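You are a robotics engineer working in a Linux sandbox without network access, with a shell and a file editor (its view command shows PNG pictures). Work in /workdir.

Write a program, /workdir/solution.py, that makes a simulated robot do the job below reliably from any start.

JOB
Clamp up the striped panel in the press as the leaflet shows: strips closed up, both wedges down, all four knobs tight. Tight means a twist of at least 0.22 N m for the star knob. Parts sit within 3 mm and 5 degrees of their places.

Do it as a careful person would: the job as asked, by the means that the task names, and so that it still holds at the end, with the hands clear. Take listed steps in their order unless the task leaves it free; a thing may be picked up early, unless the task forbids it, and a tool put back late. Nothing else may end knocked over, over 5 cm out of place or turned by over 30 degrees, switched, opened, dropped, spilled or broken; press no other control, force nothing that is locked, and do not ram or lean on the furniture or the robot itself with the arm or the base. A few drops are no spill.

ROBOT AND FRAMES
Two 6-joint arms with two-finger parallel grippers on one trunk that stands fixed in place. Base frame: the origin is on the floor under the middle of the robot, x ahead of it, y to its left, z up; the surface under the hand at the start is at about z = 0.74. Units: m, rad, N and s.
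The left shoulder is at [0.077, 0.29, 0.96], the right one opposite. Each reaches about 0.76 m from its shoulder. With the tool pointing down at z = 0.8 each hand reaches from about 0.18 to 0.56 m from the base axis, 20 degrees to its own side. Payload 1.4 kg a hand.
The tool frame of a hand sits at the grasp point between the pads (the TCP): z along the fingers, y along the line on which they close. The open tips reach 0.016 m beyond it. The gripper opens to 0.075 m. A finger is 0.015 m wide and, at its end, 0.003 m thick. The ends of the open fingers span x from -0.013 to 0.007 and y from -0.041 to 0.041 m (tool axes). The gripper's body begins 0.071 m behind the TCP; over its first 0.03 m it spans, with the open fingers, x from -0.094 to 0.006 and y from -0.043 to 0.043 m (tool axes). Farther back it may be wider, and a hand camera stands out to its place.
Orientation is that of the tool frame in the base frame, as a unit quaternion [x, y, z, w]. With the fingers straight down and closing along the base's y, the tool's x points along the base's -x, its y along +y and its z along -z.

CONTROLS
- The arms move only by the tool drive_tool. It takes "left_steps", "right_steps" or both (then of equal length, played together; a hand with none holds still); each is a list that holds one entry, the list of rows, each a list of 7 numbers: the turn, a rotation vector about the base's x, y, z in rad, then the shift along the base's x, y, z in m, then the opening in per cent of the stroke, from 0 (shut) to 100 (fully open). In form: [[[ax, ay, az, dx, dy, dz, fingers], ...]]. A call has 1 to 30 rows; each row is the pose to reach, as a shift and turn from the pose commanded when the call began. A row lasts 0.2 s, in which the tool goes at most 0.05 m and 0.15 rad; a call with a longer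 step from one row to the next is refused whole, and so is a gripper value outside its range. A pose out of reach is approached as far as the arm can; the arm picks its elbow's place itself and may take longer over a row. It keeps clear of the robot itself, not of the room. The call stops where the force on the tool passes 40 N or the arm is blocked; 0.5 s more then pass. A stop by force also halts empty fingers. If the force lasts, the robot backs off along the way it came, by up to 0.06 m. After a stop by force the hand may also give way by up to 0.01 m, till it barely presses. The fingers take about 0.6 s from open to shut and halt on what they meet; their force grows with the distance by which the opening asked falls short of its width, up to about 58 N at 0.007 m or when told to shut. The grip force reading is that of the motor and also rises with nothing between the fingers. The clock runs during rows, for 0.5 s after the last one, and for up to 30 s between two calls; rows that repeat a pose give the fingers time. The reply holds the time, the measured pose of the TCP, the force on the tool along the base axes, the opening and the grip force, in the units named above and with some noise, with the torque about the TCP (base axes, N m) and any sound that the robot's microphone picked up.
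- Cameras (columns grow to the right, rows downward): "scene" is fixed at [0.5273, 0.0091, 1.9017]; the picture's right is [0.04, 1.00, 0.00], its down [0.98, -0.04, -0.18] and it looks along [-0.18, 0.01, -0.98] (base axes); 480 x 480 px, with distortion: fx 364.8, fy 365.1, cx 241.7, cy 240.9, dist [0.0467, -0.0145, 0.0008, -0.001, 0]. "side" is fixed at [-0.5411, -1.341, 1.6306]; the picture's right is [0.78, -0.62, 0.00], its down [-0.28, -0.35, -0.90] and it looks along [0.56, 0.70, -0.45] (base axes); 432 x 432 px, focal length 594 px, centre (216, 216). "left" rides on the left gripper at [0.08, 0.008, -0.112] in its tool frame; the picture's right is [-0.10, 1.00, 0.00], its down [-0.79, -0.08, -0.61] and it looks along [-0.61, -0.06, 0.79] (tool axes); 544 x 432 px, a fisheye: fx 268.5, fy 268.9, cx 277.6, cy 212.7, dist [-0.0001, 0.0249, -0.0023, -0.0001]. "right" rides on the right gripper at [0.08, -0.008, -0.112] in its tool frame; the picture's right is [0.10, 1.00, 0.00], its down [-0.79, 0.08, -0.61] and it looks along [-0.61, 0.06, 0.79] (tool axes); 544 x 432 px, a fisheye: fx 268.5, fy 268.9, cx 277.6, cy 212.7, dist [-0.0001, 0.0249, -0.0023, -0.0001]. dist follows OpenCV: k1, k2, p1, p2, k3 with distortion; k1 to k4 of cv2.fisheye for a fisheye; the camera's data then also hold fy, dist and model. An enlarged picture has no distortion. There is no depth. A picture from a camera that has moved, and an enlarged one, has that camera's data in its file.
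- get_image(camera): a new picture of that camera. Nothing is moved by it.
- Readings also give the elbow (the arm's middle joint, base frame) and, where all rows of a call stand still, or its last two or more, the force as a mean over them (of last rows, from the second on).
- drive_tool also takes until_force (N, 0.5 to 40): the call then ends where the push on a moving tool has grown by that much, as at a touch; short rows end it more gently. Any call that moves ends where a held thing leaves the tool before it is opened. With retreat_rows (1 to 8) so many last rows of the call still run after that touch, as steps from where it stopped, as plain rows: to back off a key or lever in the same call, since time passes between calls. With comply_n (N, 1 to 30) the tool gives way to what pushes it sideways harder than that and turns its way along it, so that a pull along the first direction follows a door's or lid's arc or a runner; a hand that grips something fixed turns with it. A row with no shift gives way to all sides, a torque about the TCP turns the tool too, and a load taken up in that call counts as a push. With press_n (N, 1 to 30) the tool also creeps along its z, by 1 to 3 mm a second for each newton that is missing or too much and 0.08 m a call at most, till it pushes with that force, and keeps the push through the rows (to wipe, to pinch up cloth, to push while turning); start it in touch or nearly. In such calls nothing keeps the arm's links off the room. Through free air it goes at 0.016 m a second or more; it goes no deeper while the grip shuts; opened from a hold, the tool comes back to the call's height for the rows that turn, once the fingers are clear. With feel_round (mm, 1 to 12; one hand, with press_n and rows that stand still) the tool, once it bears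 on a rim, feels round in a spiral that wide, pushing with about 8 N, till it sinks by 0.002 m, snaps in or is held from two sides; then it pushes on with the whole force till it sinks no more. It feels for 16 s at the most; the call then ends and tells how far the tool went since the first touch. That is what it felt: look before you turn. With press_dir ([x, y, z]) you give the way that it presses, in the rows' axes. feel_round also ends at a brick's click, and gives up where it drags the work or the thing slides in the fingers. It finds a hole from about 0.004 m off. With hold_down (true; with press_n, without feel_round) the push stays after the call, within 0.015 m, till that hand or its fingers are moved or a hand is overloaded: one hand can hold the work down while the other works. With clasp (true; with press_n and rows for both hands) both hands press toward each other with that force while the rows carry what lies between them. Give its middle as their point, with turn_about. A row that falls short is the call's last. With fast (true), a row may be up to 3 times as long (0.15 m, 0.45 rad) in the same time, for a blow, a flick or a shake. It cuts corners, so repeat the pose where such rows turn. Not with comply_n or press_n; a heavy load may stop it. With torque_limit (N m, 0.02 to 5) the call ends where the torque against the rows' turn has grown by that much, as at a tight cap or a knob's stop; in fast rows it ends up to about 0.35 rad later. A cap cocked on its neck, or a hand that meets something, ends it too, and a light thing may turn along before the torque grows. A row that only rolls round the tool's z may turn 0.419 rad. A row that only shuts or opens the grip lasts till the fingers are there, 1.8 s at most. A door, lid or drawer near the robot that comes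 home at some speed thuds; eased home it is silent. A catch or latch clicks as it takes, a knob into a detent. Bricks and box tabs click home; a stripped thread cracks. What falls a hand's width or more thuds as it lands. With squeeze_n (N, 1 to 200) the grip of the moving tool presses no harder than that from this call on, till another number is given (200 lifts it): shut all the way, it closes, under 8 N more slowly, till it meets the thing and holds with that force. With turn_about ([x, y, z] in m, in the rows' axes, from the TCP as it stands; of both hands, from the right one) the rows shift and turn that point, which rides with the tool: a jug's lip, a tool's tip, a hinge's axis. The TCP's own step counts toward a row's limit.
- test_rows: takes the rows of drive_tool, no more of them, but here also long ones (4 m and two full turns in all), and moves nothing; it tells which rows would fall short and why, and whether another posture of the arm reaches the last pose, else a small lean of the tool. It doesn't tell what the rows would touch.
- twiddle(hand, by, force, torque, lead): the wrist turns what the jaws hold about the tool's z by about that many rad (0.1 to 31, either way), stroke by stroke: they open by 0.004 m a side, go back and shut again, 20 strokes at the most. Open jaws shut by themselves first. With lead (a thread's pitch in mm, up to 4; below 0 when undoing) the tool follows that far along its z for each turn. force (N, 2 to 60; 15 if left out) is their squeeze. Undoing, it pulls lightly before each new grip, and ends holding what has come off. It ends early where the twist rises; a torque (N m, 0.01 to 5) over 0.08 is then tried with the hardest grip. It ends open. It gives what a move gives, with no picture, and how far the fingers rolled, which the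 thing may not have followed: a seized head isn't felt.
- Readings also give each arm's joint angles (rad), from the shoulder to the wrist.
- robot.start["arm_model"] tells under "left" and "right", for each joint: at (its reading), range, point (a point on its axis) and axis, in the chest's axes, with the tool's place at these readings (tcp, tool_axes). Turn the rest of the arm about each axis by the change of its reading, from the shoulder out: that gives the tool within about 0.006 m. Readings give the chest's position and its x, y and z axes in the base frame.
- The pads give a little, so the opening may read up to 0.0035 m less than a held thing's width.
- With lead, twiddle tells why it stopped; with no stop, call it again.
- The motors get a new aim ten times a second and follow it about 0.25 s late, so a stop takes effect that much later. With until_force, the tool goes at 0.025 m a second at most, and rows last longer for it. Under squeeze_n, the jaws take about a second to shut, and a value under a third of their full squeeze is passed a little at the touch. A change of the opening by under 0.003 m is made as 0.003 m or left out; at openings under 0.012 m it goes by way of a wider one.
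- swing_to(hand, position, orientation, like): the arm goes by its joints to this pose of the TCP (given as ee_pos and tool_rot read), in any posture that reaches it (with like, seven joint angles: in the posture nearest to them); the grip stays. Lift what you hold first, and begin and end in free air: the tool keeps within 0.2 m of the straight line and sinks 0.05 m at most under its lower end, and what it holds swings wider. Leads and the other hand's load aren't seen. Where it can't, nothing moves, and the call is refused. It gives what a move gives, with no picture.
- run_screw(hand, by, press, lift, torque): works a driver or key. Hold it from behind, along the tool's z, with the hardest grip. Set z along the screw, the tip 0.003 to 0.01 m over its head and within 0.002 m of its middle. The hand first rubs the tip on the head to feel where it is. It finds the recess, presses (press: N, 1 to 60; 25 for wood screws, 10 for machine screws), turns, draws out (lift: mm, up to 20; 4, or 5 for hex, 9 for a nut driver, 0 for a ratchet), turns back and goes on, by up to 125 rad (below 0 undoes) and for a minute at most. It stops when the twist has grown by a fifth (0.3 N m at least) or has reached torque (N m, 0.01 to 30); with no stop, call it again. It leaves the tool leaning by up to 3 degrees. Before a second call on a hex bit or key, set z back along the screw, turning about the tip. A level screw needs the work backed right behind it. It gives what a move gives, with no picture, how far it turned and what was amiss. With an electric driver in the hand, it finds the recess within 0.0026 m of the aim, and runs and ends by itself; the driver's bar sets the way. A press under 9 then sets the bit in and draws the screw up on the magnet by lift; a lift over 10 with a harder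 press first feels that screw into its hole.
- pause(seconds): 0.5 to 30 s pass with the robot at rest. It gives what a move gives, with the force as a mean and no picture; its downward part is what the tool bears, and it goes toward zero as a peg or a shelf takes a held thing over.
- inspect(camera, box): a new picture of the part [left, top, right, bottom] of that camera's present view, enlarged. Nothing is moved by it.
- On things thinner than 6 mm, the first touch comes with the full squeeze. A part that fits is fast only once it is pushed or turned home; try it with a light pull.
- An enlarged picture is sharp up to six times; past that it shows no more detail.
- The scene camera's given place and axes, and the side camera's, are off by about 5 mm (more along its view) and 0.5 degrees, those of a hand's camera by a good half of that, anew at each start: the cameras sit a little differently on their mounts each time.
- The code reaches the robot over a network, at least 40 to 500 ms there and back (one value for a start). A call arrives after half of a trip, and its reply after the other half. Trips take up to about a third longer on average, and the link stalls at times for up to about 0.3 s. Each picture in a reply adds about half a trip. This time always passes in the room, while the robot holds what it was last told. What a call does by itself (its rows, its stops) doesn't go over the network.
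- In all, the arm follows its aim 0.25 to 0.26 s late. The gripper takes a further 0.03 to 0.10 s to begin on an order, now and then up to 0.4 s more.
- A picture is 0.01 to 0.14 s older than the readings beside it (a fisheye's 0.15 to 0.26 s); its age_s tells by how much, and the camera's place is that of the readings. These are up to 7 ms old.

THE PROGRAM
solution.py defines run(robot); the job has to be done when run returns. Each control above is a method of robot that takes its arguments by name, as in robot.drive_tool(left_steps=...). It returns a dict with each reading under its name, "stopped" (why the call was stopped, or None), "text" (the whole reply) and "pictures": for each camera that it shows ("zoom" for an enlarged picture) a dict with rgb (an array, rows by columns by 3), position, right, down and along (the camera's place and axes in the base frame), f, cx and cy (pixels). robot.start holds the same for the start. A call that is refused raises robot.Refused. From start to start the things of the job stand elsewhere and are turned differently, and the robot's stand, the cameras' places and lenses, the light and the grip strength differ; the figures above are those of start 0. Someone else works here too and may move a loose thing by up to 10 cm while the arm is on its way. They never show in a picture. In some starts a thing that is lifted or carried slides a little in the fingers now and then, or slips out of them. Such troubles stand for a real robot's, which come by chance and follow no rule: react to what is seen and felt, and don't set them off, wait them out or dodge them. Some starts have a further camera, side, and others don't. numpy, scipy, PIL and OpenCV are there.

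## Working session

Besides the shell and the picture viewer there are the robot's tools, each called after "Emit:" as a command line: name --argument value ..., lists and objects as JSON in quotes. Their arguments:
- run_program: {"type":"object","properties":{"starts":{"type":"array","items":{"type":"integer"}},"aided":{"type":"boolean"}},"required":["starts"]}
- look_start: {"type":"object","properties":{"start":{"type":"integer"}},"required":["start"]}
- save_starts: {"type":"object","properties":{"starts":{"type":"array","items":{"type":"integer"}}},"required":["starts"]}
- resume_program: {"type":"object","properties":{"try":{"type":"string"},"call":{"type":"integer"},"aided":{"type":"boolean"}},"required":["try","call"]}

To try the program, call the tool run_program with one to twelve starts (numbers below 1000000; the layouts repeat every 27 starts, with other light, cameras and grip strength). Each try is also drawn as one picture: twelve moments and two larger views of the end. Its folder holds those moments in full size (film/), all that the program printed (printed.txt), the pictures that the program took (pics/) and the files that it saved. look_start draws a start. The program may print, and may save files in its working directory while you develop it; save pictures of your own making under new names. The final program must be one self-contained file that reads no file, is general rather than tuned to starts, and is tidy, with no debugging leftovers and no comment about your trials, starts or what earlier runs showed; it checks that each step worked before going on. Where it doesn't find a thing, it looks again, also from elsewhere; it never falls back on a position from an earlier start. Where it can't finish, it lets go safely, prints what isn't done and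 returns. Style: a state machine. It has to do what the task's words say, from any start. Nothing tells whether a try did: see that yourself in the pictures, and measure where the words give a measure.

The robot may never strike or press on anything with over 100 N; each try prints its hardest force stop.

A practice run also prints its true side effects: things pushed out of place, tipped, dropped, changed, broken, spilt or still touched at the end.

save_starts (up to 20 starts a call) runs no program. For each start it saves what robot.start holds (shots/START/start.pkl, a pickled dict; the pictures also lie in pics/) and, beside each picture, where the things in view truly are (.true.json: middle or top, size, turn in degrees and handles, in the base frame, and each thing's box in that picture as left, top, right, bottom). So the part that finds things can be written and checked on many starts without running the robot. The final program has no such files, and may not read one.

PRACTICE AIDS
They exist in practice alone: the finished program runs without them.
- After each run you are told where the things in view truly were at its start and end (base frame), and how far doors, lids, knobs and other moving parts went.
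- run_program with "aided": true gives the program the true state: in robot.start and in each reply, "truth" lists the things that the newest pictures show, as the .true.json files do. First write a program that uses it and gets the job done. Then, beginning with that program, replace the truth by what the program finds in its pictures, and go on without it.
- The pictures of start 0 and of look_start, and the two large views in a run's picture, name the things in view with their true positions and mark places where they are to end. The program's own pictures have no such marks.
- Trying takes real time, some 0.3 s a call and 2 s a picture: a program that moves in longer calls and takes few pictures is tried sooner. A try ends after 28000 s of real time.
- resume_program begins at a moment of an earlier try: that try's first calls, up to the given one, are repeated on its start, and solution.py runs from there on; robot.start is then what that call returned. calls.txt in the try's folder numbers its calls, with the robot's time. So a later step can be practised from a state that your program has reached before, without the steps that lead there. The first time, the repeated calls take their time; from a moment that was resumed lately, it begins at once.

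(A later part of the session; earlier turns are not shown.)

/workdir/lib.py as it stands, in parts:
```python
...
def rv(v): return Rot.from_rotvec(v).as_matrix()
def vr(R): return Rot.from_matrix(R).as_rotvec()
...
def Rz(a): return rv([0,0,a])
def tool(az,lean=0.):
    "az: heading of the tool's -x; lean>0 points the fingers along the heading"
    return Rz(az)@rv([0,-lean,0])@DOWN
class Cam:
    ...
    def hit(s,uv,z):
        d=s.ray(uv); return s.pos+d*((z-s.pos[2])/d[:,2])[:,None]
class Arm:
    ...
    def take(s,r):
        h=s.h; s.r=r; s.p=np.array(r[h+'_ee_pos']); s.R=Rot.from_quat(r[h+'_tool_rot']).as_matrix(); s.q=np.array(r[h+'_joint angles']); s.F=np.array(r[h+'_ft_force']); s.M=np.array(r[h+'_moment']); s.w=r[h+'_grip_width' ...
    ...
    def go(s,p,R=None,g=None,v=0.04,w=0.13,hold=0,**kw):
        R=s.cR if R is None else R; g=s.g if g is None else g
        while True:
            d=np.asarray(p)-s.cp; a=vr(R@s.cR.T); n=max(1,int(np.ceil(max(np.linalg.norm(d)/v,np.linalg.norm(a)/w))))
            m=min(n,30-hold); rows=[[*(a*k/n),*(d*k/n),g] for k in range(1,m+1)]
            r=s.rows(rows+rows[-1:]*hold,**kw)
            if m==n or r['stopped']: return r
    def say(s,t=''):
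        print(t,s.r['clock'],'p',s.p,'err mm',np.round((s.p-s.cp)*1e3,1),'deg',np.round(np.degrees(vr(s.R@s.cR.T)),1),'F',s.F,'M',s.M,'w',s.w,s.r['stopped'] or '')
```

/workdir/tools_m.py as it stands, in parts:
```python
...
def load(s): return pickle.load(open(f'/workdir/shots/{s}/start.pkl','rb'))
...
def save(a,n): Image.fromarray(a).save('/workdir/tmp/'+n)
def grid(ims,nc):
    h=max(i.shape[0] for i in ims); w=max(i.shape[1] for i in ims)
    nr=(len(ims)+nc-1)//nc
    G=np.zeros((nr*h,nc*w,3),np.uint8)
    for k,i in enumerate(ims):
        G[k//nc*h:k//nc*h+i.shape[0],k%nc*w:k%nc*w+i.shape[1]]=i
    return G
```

View /workdir/tmp/z.png

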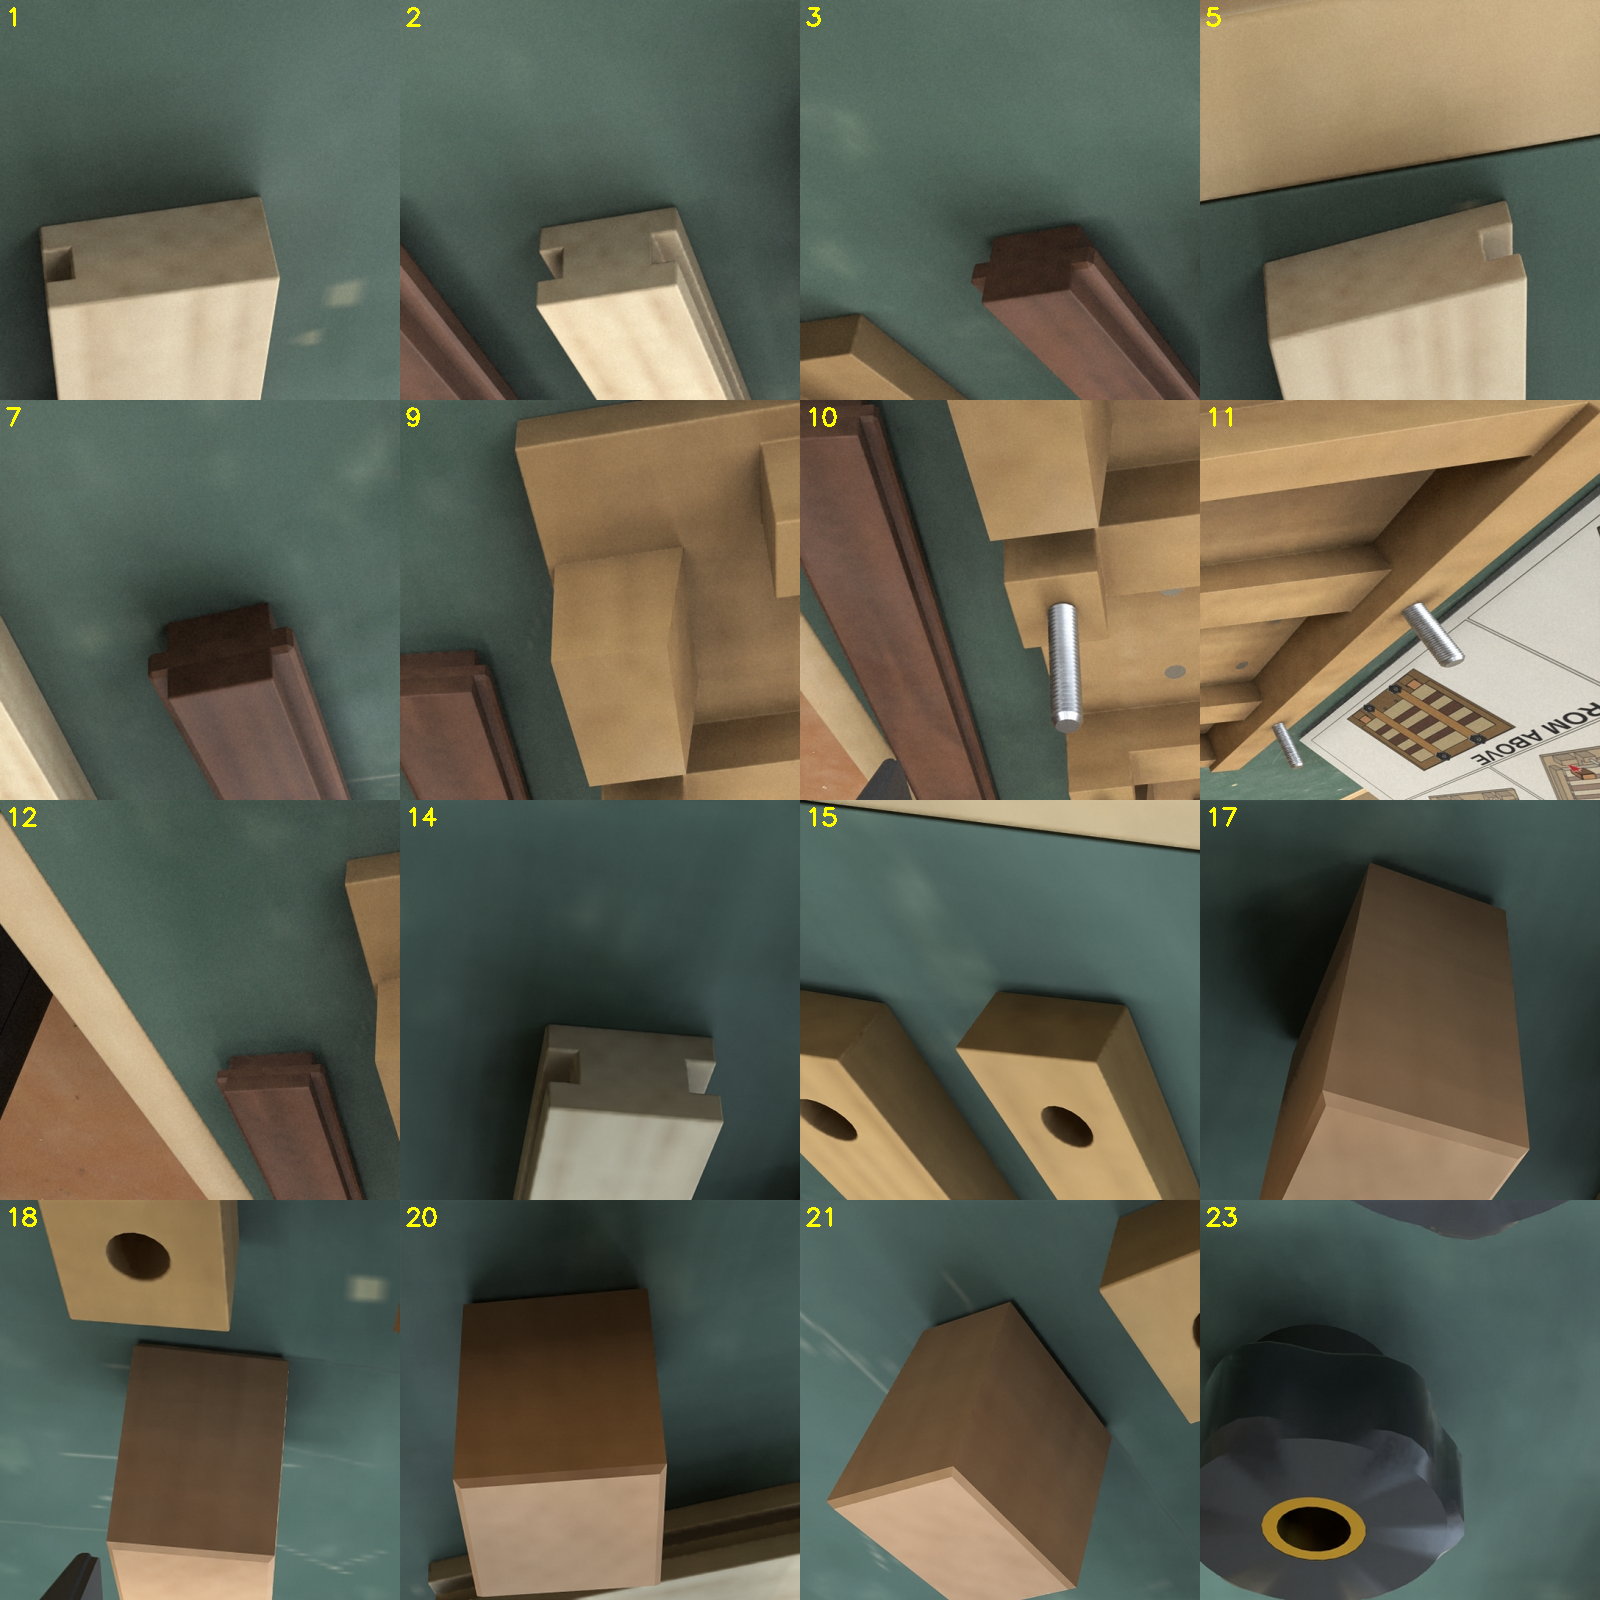

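View /workdir/tmp/z2.png

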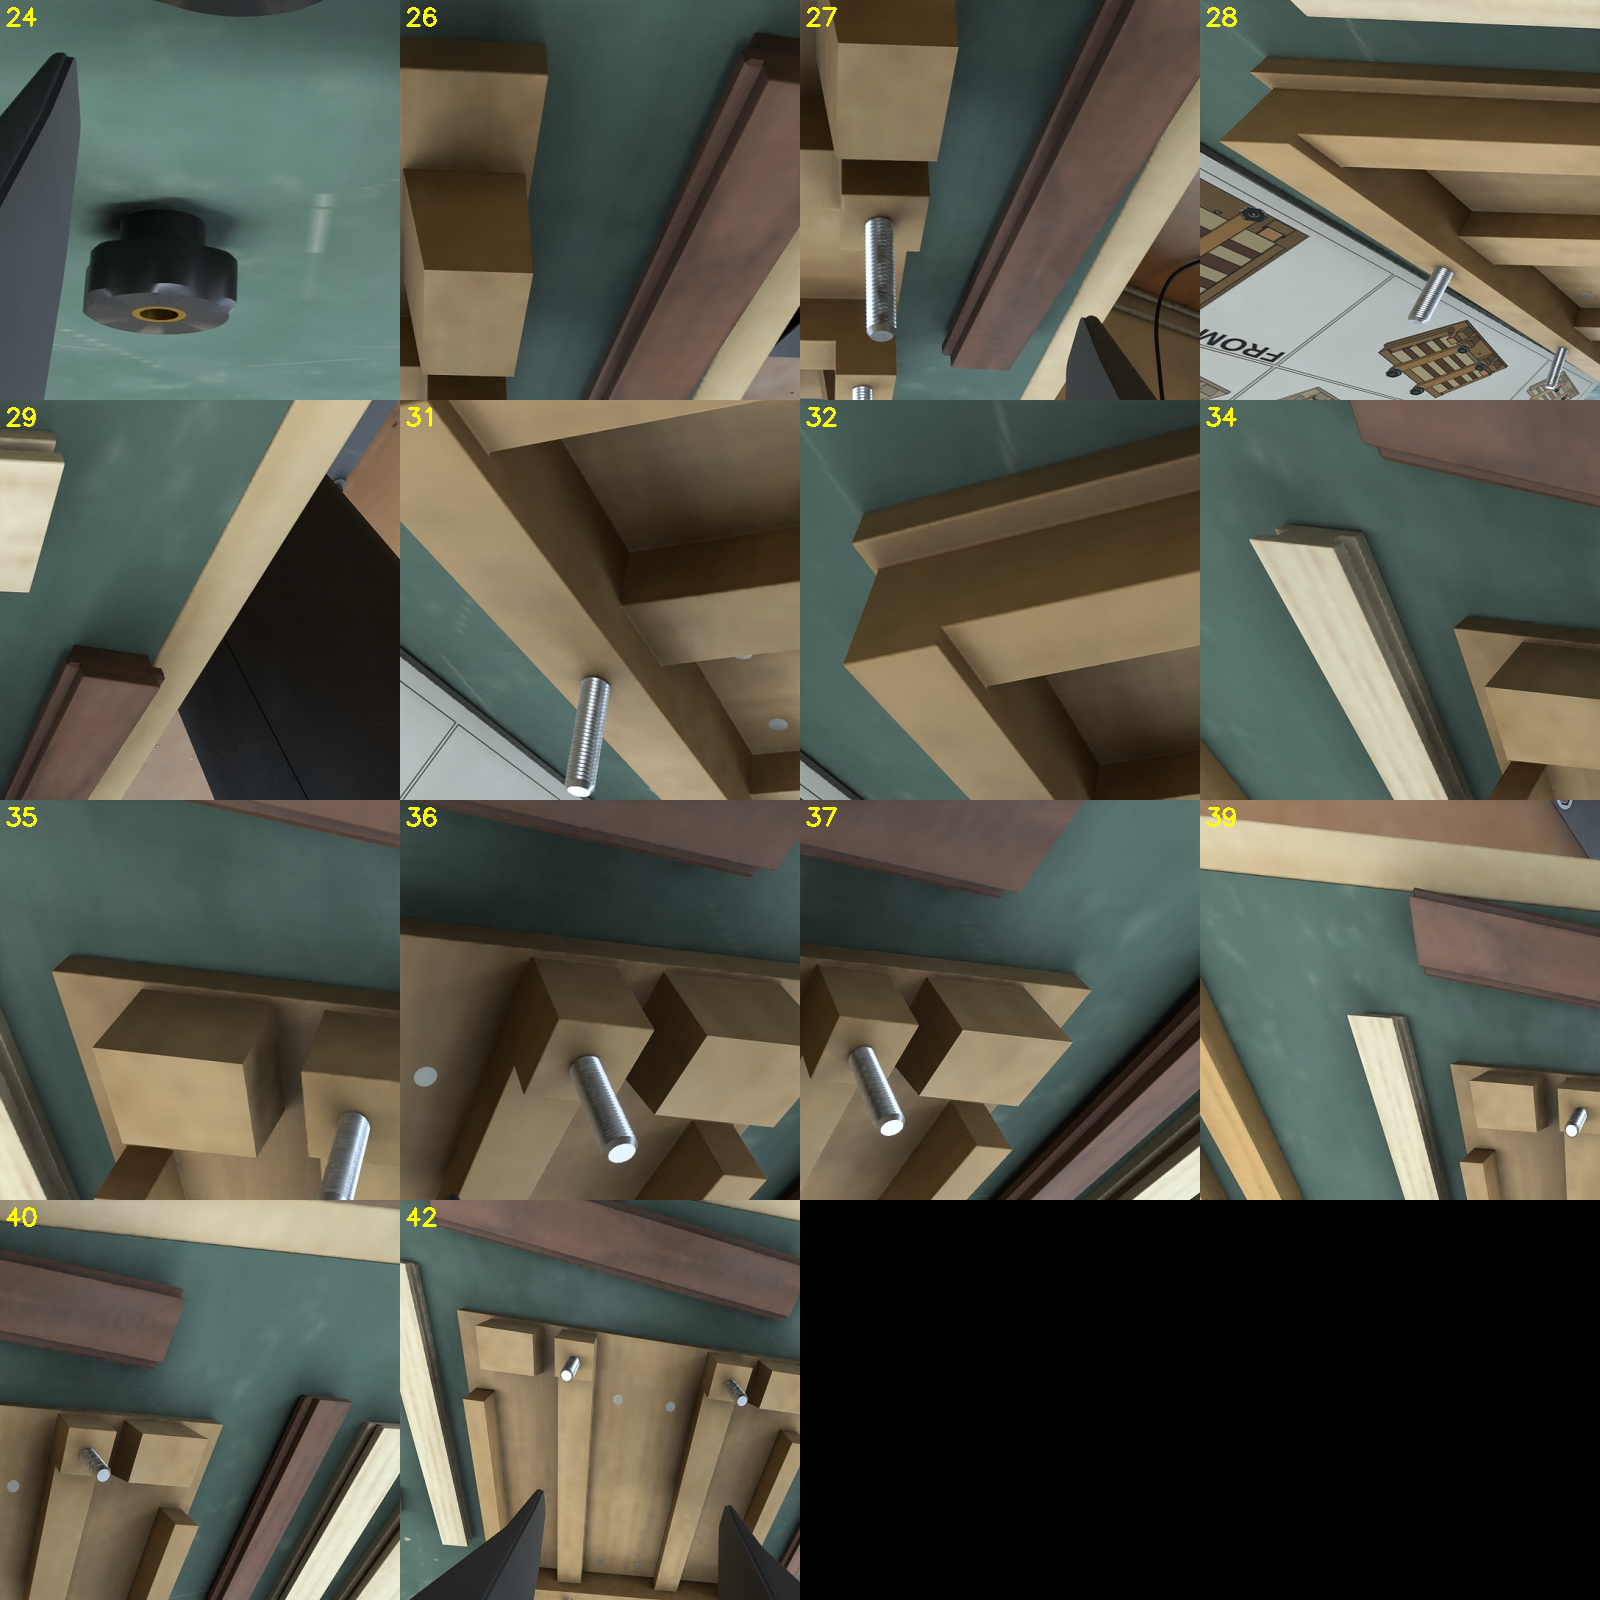

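```bash
cd /workdir; python3 -c "
from lib import *; import json
from PIL import Image
p=json.load(open('runs/003_start6/pics/007_zoom.json')); c=Cam(p)
def H(u,v,z): return c.hit([((u-1248+.5)/1.3-.5,(v-624+.5)/1.3-.5)],0.74+z)[0]
S=[H(1430,720,.048),H(1627,697,.048),H(1481,1143,.048),H(1683,1117,.048)]
o=np.mean(S,0); x=(S[0]+S[1]-S[2]-S[3]); a=np.arctan2(x[1],x[0]); print(o,np.degrees(a))
def L(n,u,v,z): print(n,np.round(Rz(-a)@(H(u,v,z)-o)*1e3,1)[:2])
for s in S: print(np.round(Rz(-a)@(s-o)*1e3,1))
for n,u,v,z in [('fence',1288,713,.048),('fence',1765,658,.048),('fence',1292,758,.048),('fence',1770,702,.048),('base',1333,1196,.012),('base',1838,1133,.012),('rail',1328,1092,.042),('rail',1356,1088,.042),('rail',1791,1036,.042),('rail',1818,1032,.042),('run',1415,752,.03),('run',1460,747,.03),('run',1606,730,.03),('run',1651,724,.03),('post',1456,1123,.048),('post',1503,1117,.048),('post',1461,1165,.048),('post',1658,1098,.048),('post',1708,1132,.048),('blk',1364,1131,.048),('blk',1432,1122,.048),('blk',1370,1178,.048),('blk',1728,1085,.048),('blk',1796,1077,.048),('blk',1803,1123,.048),('dot',1499,783,.012),('dot',1575,774,.012),('dot',1537,1088,.012),('dot',1615,1078,.012)]: L(n,u,v,z)
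"
```

```text
[ 0.5264 -0.0053  0.788 ] -0.020433491913014207
[123.8  56.9   0. ]
[123.5 -56.9   0. ]
[-123.9   56.1    0. ]
[-123.4  -56.1    0. ]
fence [138.3 137.2]
fence [ 137.1 -138.8]
fence [110.9 137.5]
fence [ 110.2 -137.9]
base [-137.3  143.7]
base [-137.4 -144.5]
rail [-83.6 137.3]
rail [-83.3 121.7]
rail [ -84.4 -122.4]
rail [ -84.  -137.7]
run [112.5  68.3]
run [112.3  42.1]
run [112.  -43.3]
run [112.3 -69.8]
post [-111.    68.5]
post [-111.    42.4]
post [-134.7   68.4]
post [-111.1  -43.8]
post [-133.5  -68.6]
blk [-109.1  119.2]
blk [-108.8   81.5]
blk [-135.6  118.7]
blk [-108.7  -83.2]
blk [-109.  -121.1]
blk [-135.1 -121.2]
dot [94.  22.3]
dot [ 93.9 -22.7]
dot [-90.  22.]
dot [-89.8 -22.9]
```

```bash
cd /workdir; cat >> lib.py <<'E'
UP,FORE,FORE_A,WR,TZ,TX=0.264,np.hypot(.245,.06),np.arctan2(.06,.245),0.074,0.1664,0.044
LIM=np.array([[-2.58309, 3.01942], [-1.53589, 2.05949], [0.03491, 3.05433], [-1.53589, 1.53589], [0.03491, 3.10669], [-2.05949, 2.05949]])
def Ry(a): return rv([0,a,0])
def Rx(a): return rv([a,0,0])
T0=np.array([[0,0,1.],[0,1,0],[-1,0,0]])
def fk(h,q,full=False):
    s=1 if h=='right' else -1
    b=np.array([.06,-.3*s,.96]); R1=Rz(s*q[0]); p2=b+R1@[.02,0,0]; R2=R1@Ry(q[1]); p3=p2+R2@[0,0,UP]; R3=R2@Ry(q[2]-np.pi/2); p4=p3+R3@[.245,0,.06]
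    R4=R3@Ry(q[3]); p5=p4+R4@[WR,0,0]; R5=R4@Rz(-s*(q[4]-np.pi/2)); R6=R5@Rx(s*q[5]); p=p5+R6@[TZ,0,-TX]
    if full: return p,R6@T0,np.array([b,p2,p3,p4,p5,p5]),np.array([[0,0,s],R1[:,1],R1[:,1],R1[:,1],-s*R4[:,2],s*R5[:,0]])
    return p,R6@T0
def jac(h,q):
    p,R,P,A=fk(h,q,True); return np.r_[np.cross(A,p-P).T,A.T]
def ik(h,p,R):
    s=1 if h=='right' else -1
    W=np.asarray(p)-TZ*R[:,2]-TX*R[:,0]-[.06,-.3*s,.96]; a=np.arctan2(W[1],W[0]); R1=Rz(a); z=R1.T@R[:,2]
    phi=np.arctan2(-z[2],z[0]); y=np.arcsin(np.clip(z[1],-1,1))
    r=np.hypot(W[0],W[1])-.02-WR*np.cos(phi); hgt=W[2]+WR*np.sin(phi); d2=r*r+hgt*hgt
    c=(d2-UP**2-FORE**2)/(2*UP*FORE)
    if abs(c)>1: return None
    e=np.arccos(c); q2=np.arctan2(r,hgt)-np.arctan2(FORE*np.sin(e),UP+FORE*c); q3=e+FORE_A
    M=(R1@Ry(phi)@Rz(y)).T@R@T0.T
    return np.array([s*a,q2,q3,phi-q2-q3+np.pi/2,np.pi/2-s*y,s*np.arctan2(M[2,1],M[1,1])])
def qmeas(h,r):
    q0=np.delete(r[h+'_joint angles'],2); p=np.array(r[h+'_ee_pos']); R=Rot.from_quat(r[h+'_tool_rot']).as_matrix()
    p0,R0=fk(h,q0); J=jac(h,q0); w=np.r_[[1/1e-4]*3,[1/7e-4]*3]
    A=np.r_[J*w[:,None],np.eye(6)/4e-4]; b=np.r_[np.r_[p-p0,vr(R@R0.T)]*w,np.zeros(6)]
    return q0+np.linalg.lstsq(A,b,rcond=None)[0]
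E
python3 -c "
from lib import *
log=pickle.load(open('runs/006_start6/log.pkl','rb'))
for r in log:
  for h in ['left','right']:
    if h in r['pictures']:
        a=r['arm'];q=np.delete(a[h+'_joint angles'],2);p,R=fk(h,q);Rm=Rot.from_quat(a[h+'_tool_rot']).as_matrix()
        c=Cam(r['pictures'][h])
        print(h,(p-a[h+'_ee_pos'])*1e3,vr(R@Rm.T),np.abs(ik(h,p,R)-q).max().round(6),Rm.T@(c.pos-a[h+'_ee_pos']),vr(Rm.T@c.R))
"
cat > solution.py <<'E'
import sys,os,time
sys.path.insert(0,'/workdir')
from lib import *
def run(robot):
    log=[]
    for h,sg in (('right',-1),('left',1)):
        A=Arm(robot,h)
        for p,R in (([0.42,0.2*sg,0.88],tool(0,0.1)),([0.62,0.08*sg,0.90],tool(-0.3*sg,0.8))):
            r=robot.swing_to(hand=h,position=p,orientation=list(Rot.from_matrix(R).as_quat())); A.take(r); A.cp,A.cR=np.array(p),R; A.say('swing')
            q=ik(h,p,R)
            def step(dq,tag,n=1,hold=0):
                nonlocal q
                rows=[]
                for k in range(1,n+1):
                    pp,RR=fk(h,q+dq*k/n); rows.append([*vr(RR@A.cR.T),*(pp-A.cp),100])
                r=A.rows(rows+rows[-1:]*hold); q=q+dq; log.append(dict(h=h,tag=tag,qc=q.copy(),q=qmeas(h,r),F=np.r_[A.F,A.M],t=r['clock'],stopped=r['stopped']))
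            u=np.array([1,1,-1,1,1,1.])
            step(u*0,'zero'); step(u*.05,'big')
            for k in range(14): step(-u*.004,'s')
            for k in range(14): step(u*.004,'s')
            for a,n in ((-.06,1),(.06,1),(-.06,3),(.06,3),(-.06,8),(.06,8),(-.03,1),(-.03,1),(-.01,1),(-.01,1),(-.002,1),(-.002,1),(0,5)): step(u*a,f'n{n}',n)
        A.go([0.3,0.42*sg,0.95],tool(0,0))
    pickle.dump(log,open('log.pkl','wb'))
E
```

```text
left [ 0.1978 -0.4063  0.1368] [-0.001  -0.0009 -0.0005] 0.0 [ 0.0792  0.0088 -0.1116] [-0.4967 -0.5476  1.6015]
left [0.6043 0.3573 0.2169] [ 0.0008 -0.0015  0.001 ] 0.0 [ 0.079   0.0087 -0.1114] [-0.4978 -0.5455  1.601 ]
left [-0.5723 -0.1321 -0.684 ] [-0.0009  0.0007 -0.0007] 0.0 [ 0.0793  0.0088 -0.1112] [-0.497  -0.5499  1.6011]
left [ 0.1333 -0.6233  0.3458] [-0.0002 -0.001  -0.0019] 0.0 [ 0.0805  0.0086 -0.1125] [-0.4954 -0.5473  1.6019]
right [-0.2027 -0.0812 -0.0788] [0.0013 0.0006 0.    ] 0.0 [ 0.081  -0.0081 -0.1117] [-0.5343 -0.4827  1.4157]
right [-0.2145  0.3569 -0.3721] [0.0001 0.0015 0.0006] 0.0 [ 0.0812 -0.0079 -0.1118] [-0.5319 -0.4836  1.4158]
right [ 0.4497 -0.5171  0.2317] [-0.0008 -0.0008 -0.0027] 0.0 [ 0.0807 -0.0068 -0.1113] [-0.5321 -0.4836  1.4184]
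right [ 0.3668 -0.1708  0.0957] [ 0.0012 -0.0001 -0.0014] 0.0 [ 0.0809 -0.0081 -0.1121] [-0.5331 -0.483   1.4162]
right [0.0958 0.2177 0.3376] [ 0.0018 -0.0021  0.0001] 0.0 [ 0.0803 -0.0065 -0.1116] [-0.5332 -0.4856  1.414 ]
right [ 0.1381 -0.1443 -0.0566] [0.0005 0.0025 0.0009] 0.0 [ 0.0803 -0.0074 -0.1118] [-0.5345 -0.482   1.4153]
right [ 0.5945  0.1725 -0.1975] [-0.0001 -0.0012 -0.0028] 0.0 [ 0.0811 -0.0074 -0.1115] [-0.5333 -0.4858  1.4162]
right [ 0.0129 -0.1006 -0.3284] [ 0.0011  0.0011 -0.0003] 0.0 [ 0.0807 -0.0081 -0.1119] [-0.5385 -0.4839  1.4162]
right [-0.0932  0.3343  0.4732] [ 0.0006 -0.0009 -0.0014] 0.0 [ 0.0811 -0.0077 -0.1115] [-0.5331 -0.4837  1.4172]
```

Emit:
run_program --starts '[6,1]' --aided true

```text
start 6: the program ran to its end; ended at 181 s after 178 calls; force stops 0; side effects: none; picture: runs/007_start6/film.png
truly, at the start (base frame, m): wide ash strip middle [0.467, 0.288, 0.749], turned -1.0 degrees; narrow walnut strip middle [0.599, 0.356, 0.749], turned 6.0 degrees; narrow ash strip middle [0.477, -0.2, 0.749], turned 1.0 degrees; wide walnut strip middle [0.327, -0.046, 0.749], turned 85.0 degrees; narrow ash strip middle [0.492, 0.229, 0.749], turned 1.0 degrees; narrow walnut strip middle [0.481, 0.179, 0.749], turned 1.0 degrees; wide ash strip middle [0.427, 0.429, 0.749], turned -175.0 degrees; press wedge middle [0.553, -0.263, 0.763], turned -12.0 degrees; oak clamping bar middle [0.462, -0.317, 0.75], turned -90.0 degrees; press wedge middle [0.639, -0.311, 0.763], turned 88.0 degrees; oak clamping bar middle [0.466, -0.376, 0.75], turned -93.0 degrees; star knob middle [0.394, -0.443, 0.751], turned 98.0 degrees; star knob middle [0.461, -0.541, 0.751], turned -35.0 degrees; star knob middle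 [0.452, -0.454, 0.751], turned 175.0 degrees; star knob middle [0.595, -0.473, 0.751], turned 18.0 degrees; model divider middle [0.395, -0.623, 0.8], turned -90.0 degrees
truly, at the end (base frame, m): wide ash strip middle [0.467, 0.288, 0.749], turned -1.0 degrees; narrow walnut strip middle [0.599, 0.356, 0.749], turned 6.0 degrees; narrow ash strip middle [0.477, -0.2, 0.749], turned 1.0 degrees; wide walnut strip middle [0.327, -0.046, 0.749], turned 85.0 degrees; narrow ash strip middle [0.492, 0.229, 0.749], turned 1.0 degrees; narrow walnut strip middle [0.481, 0.179, 0.749], turned 1.0 degrees; wide ash strip middle [0.427, 0.429, 0.749], turned -175.0 degrees; press wedge middle [0.553, -0.263, 0.763], turned -12.0 degrees; oak clamping bar middle [0.462, -0.317, 0.75], turned -90.0 degrees; press wedge middle [0.639, -0.311, 0.763], turned 88.0 degrees; oak clamping bar middle [0.466, -0.376, 0.75], turned -93.0 degrees; star knob middle [0.394, -0.443, 0.751], turned 98.0 degrees; star knob middle [0.461, -0.541, 0.751], turned -35.0 degrees; star knob middle [0.452, -0.454, 0.751], turned 175.0 degrees; star knob middle [0.595, -0.473, 0.751], turned 18.0 degrees; model divider middle [0.395, -0.623, 0.8], turned -90.0 degrees
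swing 1.4 p [ 0.4184 -0.1984  0.8835] err mm [-1.6  1.6  3.5] deg [ 0.5 -0.5  0.5] F [-3.5 -0.5  0.3] M [-0.01  0.    0.07] w 0.075 
swing 45.1 p [ 0.6201 -0.0809  0.9069] err mm [ 0.1 -0.9  6.9] deg [ 0.9 -0.3 -0.3] F [-8.8 -2.7 -0.1] M [ 0.    0.07 -0.1 ] w 0.075 
swing 91.9 p [0.4172 0.1987 0.8837] err mm [-2.8 -1.3  3.7] deg [-0.3 -0.1 -0.5] F [-2.   0.1  0.8] M [-0.02  0.07 -0.07] w 0.075 
swing 135.0 p [0.6178 0.0804 0.9057] err mm [-2.2  0.4  5.7] deg [-0.6 -0.   0.1] F [-8.9  3.2 -1.3] M [-0.09  0.01  0.  ] w 0.075

start 1: the program ran to its end; ended at 224 s after 178 calls; force stops 0; side effects: none; picture: runs/007_start1/film.png
truly, at the start (base frame, m): wide ash strip middle [0.425, 0.296, 0.749], turned 0.0 degrees; narrow walnut strip middle [0.519, 0.476, 0.749], turned -21.0 degrees; narrow ash strip middle [0.439, -0.21, 0.749], turned 0.0 degrees; wide walnut strip middle [0.425, -0.271, 0.749], turned -1.0 degrees; narrow ash strip middle [0.432, 0.235, 0.749], turned 0.0 degrees; narrow walnut strip middle [0.536, 0.139, 0.749], turned -1.0 degrees; wide ash strip middle [0.425, 0.419, 0.749], turned -180.0 degrees; press wedge middle [0.462, -0.444, 0.763], turned 127.0 degrees; oak clamping bar middle [0.435, -0.336, 0.75], turned -90.0 degrees; press wedge middle [0.604, -0.327, 0.763], turned -109.0 degrees; oak clamping bar middle [0.435, -0.394, 0.75], turned -90.0 degrees; star knob middle [0.283, -0.495, 0.751], turned 73.0 degrees; star knob middle [0.458, -0.523, 0.751], turned -1.0 degrees; star knob middle [0.567, -0.481, 0.751], turned 94.0 degrees; star knob middle [0.375, -0.463, 0.751], turned -10.0 degrees; model divider middle [0.345, -0.623, 0.8], turned -90.0 degrees
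truly, at the end (base frame, m): wide ash strip middle [0.425, 0.296, 0.749], turned 0.0 degrees; narrow walnut strip middle [0.519, 0.476, 0.749], turned -21.0 degrees; narrow ash strip middle [0.439, -0.21, 0.749], turned 0.0 degrees; wide walnut strip middle [0.425, -0.271, 0.749], turned -1.0 degrees; narrow ash strip middle [0.432, 0.235, 0.749], turned 0.0 degrees; narrow walnut strip middle [0.536, 0.139, 0.749], turned -1.0 degrees; wide ash strip middle [0.425, 0.419, 0.749], turned -180.0 degrees; press wedge middle [0.462, -0.444, 0.763], turned 127.0 degrees; oak clamping bar middle [0.435, -0.336, 0.75], turned -90.0 degrees; press wedge middle [0.604, -0.327, 0.763], turned -109.0 degrees; oak clamping bar middle [0.435, -0.394, 0.75], turned -90.0 degrees; star knob middle [0.283, -0.495, 0.751], turned 73.0 degrees; star knob middle [0.458, -0.523, 0.751], turned -1.0 degrees; star knob middle [0.567, -0.481, 0.751], turned 94.0 degrees; star knob middle [0.375, -0.463, 0.751], turned -10.0 degrees; model divider middle [0.345, -0.623, 0.8], turned -90.0 degrees
swing 1.6 p [ 0.4177 -0.1976  0.8833] err mm [-2.3  2.4  3.3] deg [ 0.6 -0.2  0.4] F [-4.7 -0.7  0.5] M [0.05 0.01 0.07] w 0.075 
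swing 55.5 p [ 0.6186 -0.0801  0.9067] err mm [-1.4 -0.1  6.7] deg [ 0.5 -0.2 -0. ] F [-8.5 -3.4 -2.1] M [ 0.07  0.   -0.05] w 0.075 
swing 113.3 p [0.4206 0.1991 0.883 ] err mm [ 0.6 -0.9  3. ] deg [-0.3 -0.2  0.6] F [ 1.  -0.6  1.6] M [0.   0.11 0.03] w 0.075 
swing 166.9 p [0.6172 0.0803 0.9039] err mm [-2.8  0.3  3.9] deg [-0.4  0.3  0.2] F [-7.9  4.2 -1.1] M [-0.09  0.04  0.  ] w 0.075
```

```bash
cd /workdir; ls runs; python3 -c "
import matplotlib
" ; cat > plot.py <<'E'
import numpy as np, cv2
from PIL import Image
COL=[(200,0,0),(0,150,0),(0,0,220),(200,150,0),(160,0,160),(0,160,160),(0,0,0),(120,120,120)]
def plot(series,title='',w=500,h=300,line=True):
    im=np.full((h,w,3),255,np.uint8)
    X=np.concatenate([np.asarray(s[0],float) for s in series]);Y=np.concatenate([np.asarray(s[1],float) for s in series])
    x0,x1,y0,y1=np.nanmin(X),np.nanmax(X),np.nanmin(Y),np.nanmax(Y)
    f=lambda x,y:(int(45+(x-x0)/(x1-x0+1e-12)*(w-55)),int(h-20-(y-y0)/(y1-y0+1e-12)*(h-40)))
    for y in np.linspace(y0,y1,5): cv2.line(im,f(x0,y),f(x1,y),(220,220,220)); cv2.putText(im,'%.3g'%y,(0,f(x0,y)[1]+4),0,.38,(0,0,0))
    for x in np.linspace(x0,x1,5): cv2.putText(im,'%.3g'%x,(f(x,y0)[0]-15,h-4),0,.38,(0,0,0))
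    if y0<0<y1: cv2.line(im,f(x0,0),f(x1,0),(120,120,120))
    for k,s in enumerate(series):
        P=[f(x,y) for x,y in zip(s[0],s[1]) if np.isfinite(y)]
        for a in P: cv2.circle(im,a,2,COL[k%8],-1)
        if line:
            for a,b in zip(P,P[1:]): cv2.line(im,a,b,COL[k%8],1,cv2.LINE_AA)
    cv2.putText(im,title,(50,14),0,.5,(0,0,0)); return im
E
python3 -c "
from lib import *; from plot import *; from tools_m import *; import glob
ds=sorted(glob.glob('runs/*'))[-2:]
logs=[pickle.load(open(d+'/log.pkl','rb')) for d in ds]
ims=[]
for j in range(6):
    S=[]
    for log in logs:
        for b in range(4):
            L=log[b*43:b*43+43]; S.append((range(43),[1e3*(l['q'][j]-l['qc'][j]) for l in L]))
    ims.append(plot(S,'joint %d q-qc mrad'%(j+1),750,400))
save(grid(ims,2),'z.png')
"
```

```text
003_start6
004_start6
005_start6
006_start6
007_start1
007_start6Traceback (most recent call last):
  File "<string>", line 2, in <module>
    import matplotlib
ModuleNotFoundError: No module named 'matplotlib'
```

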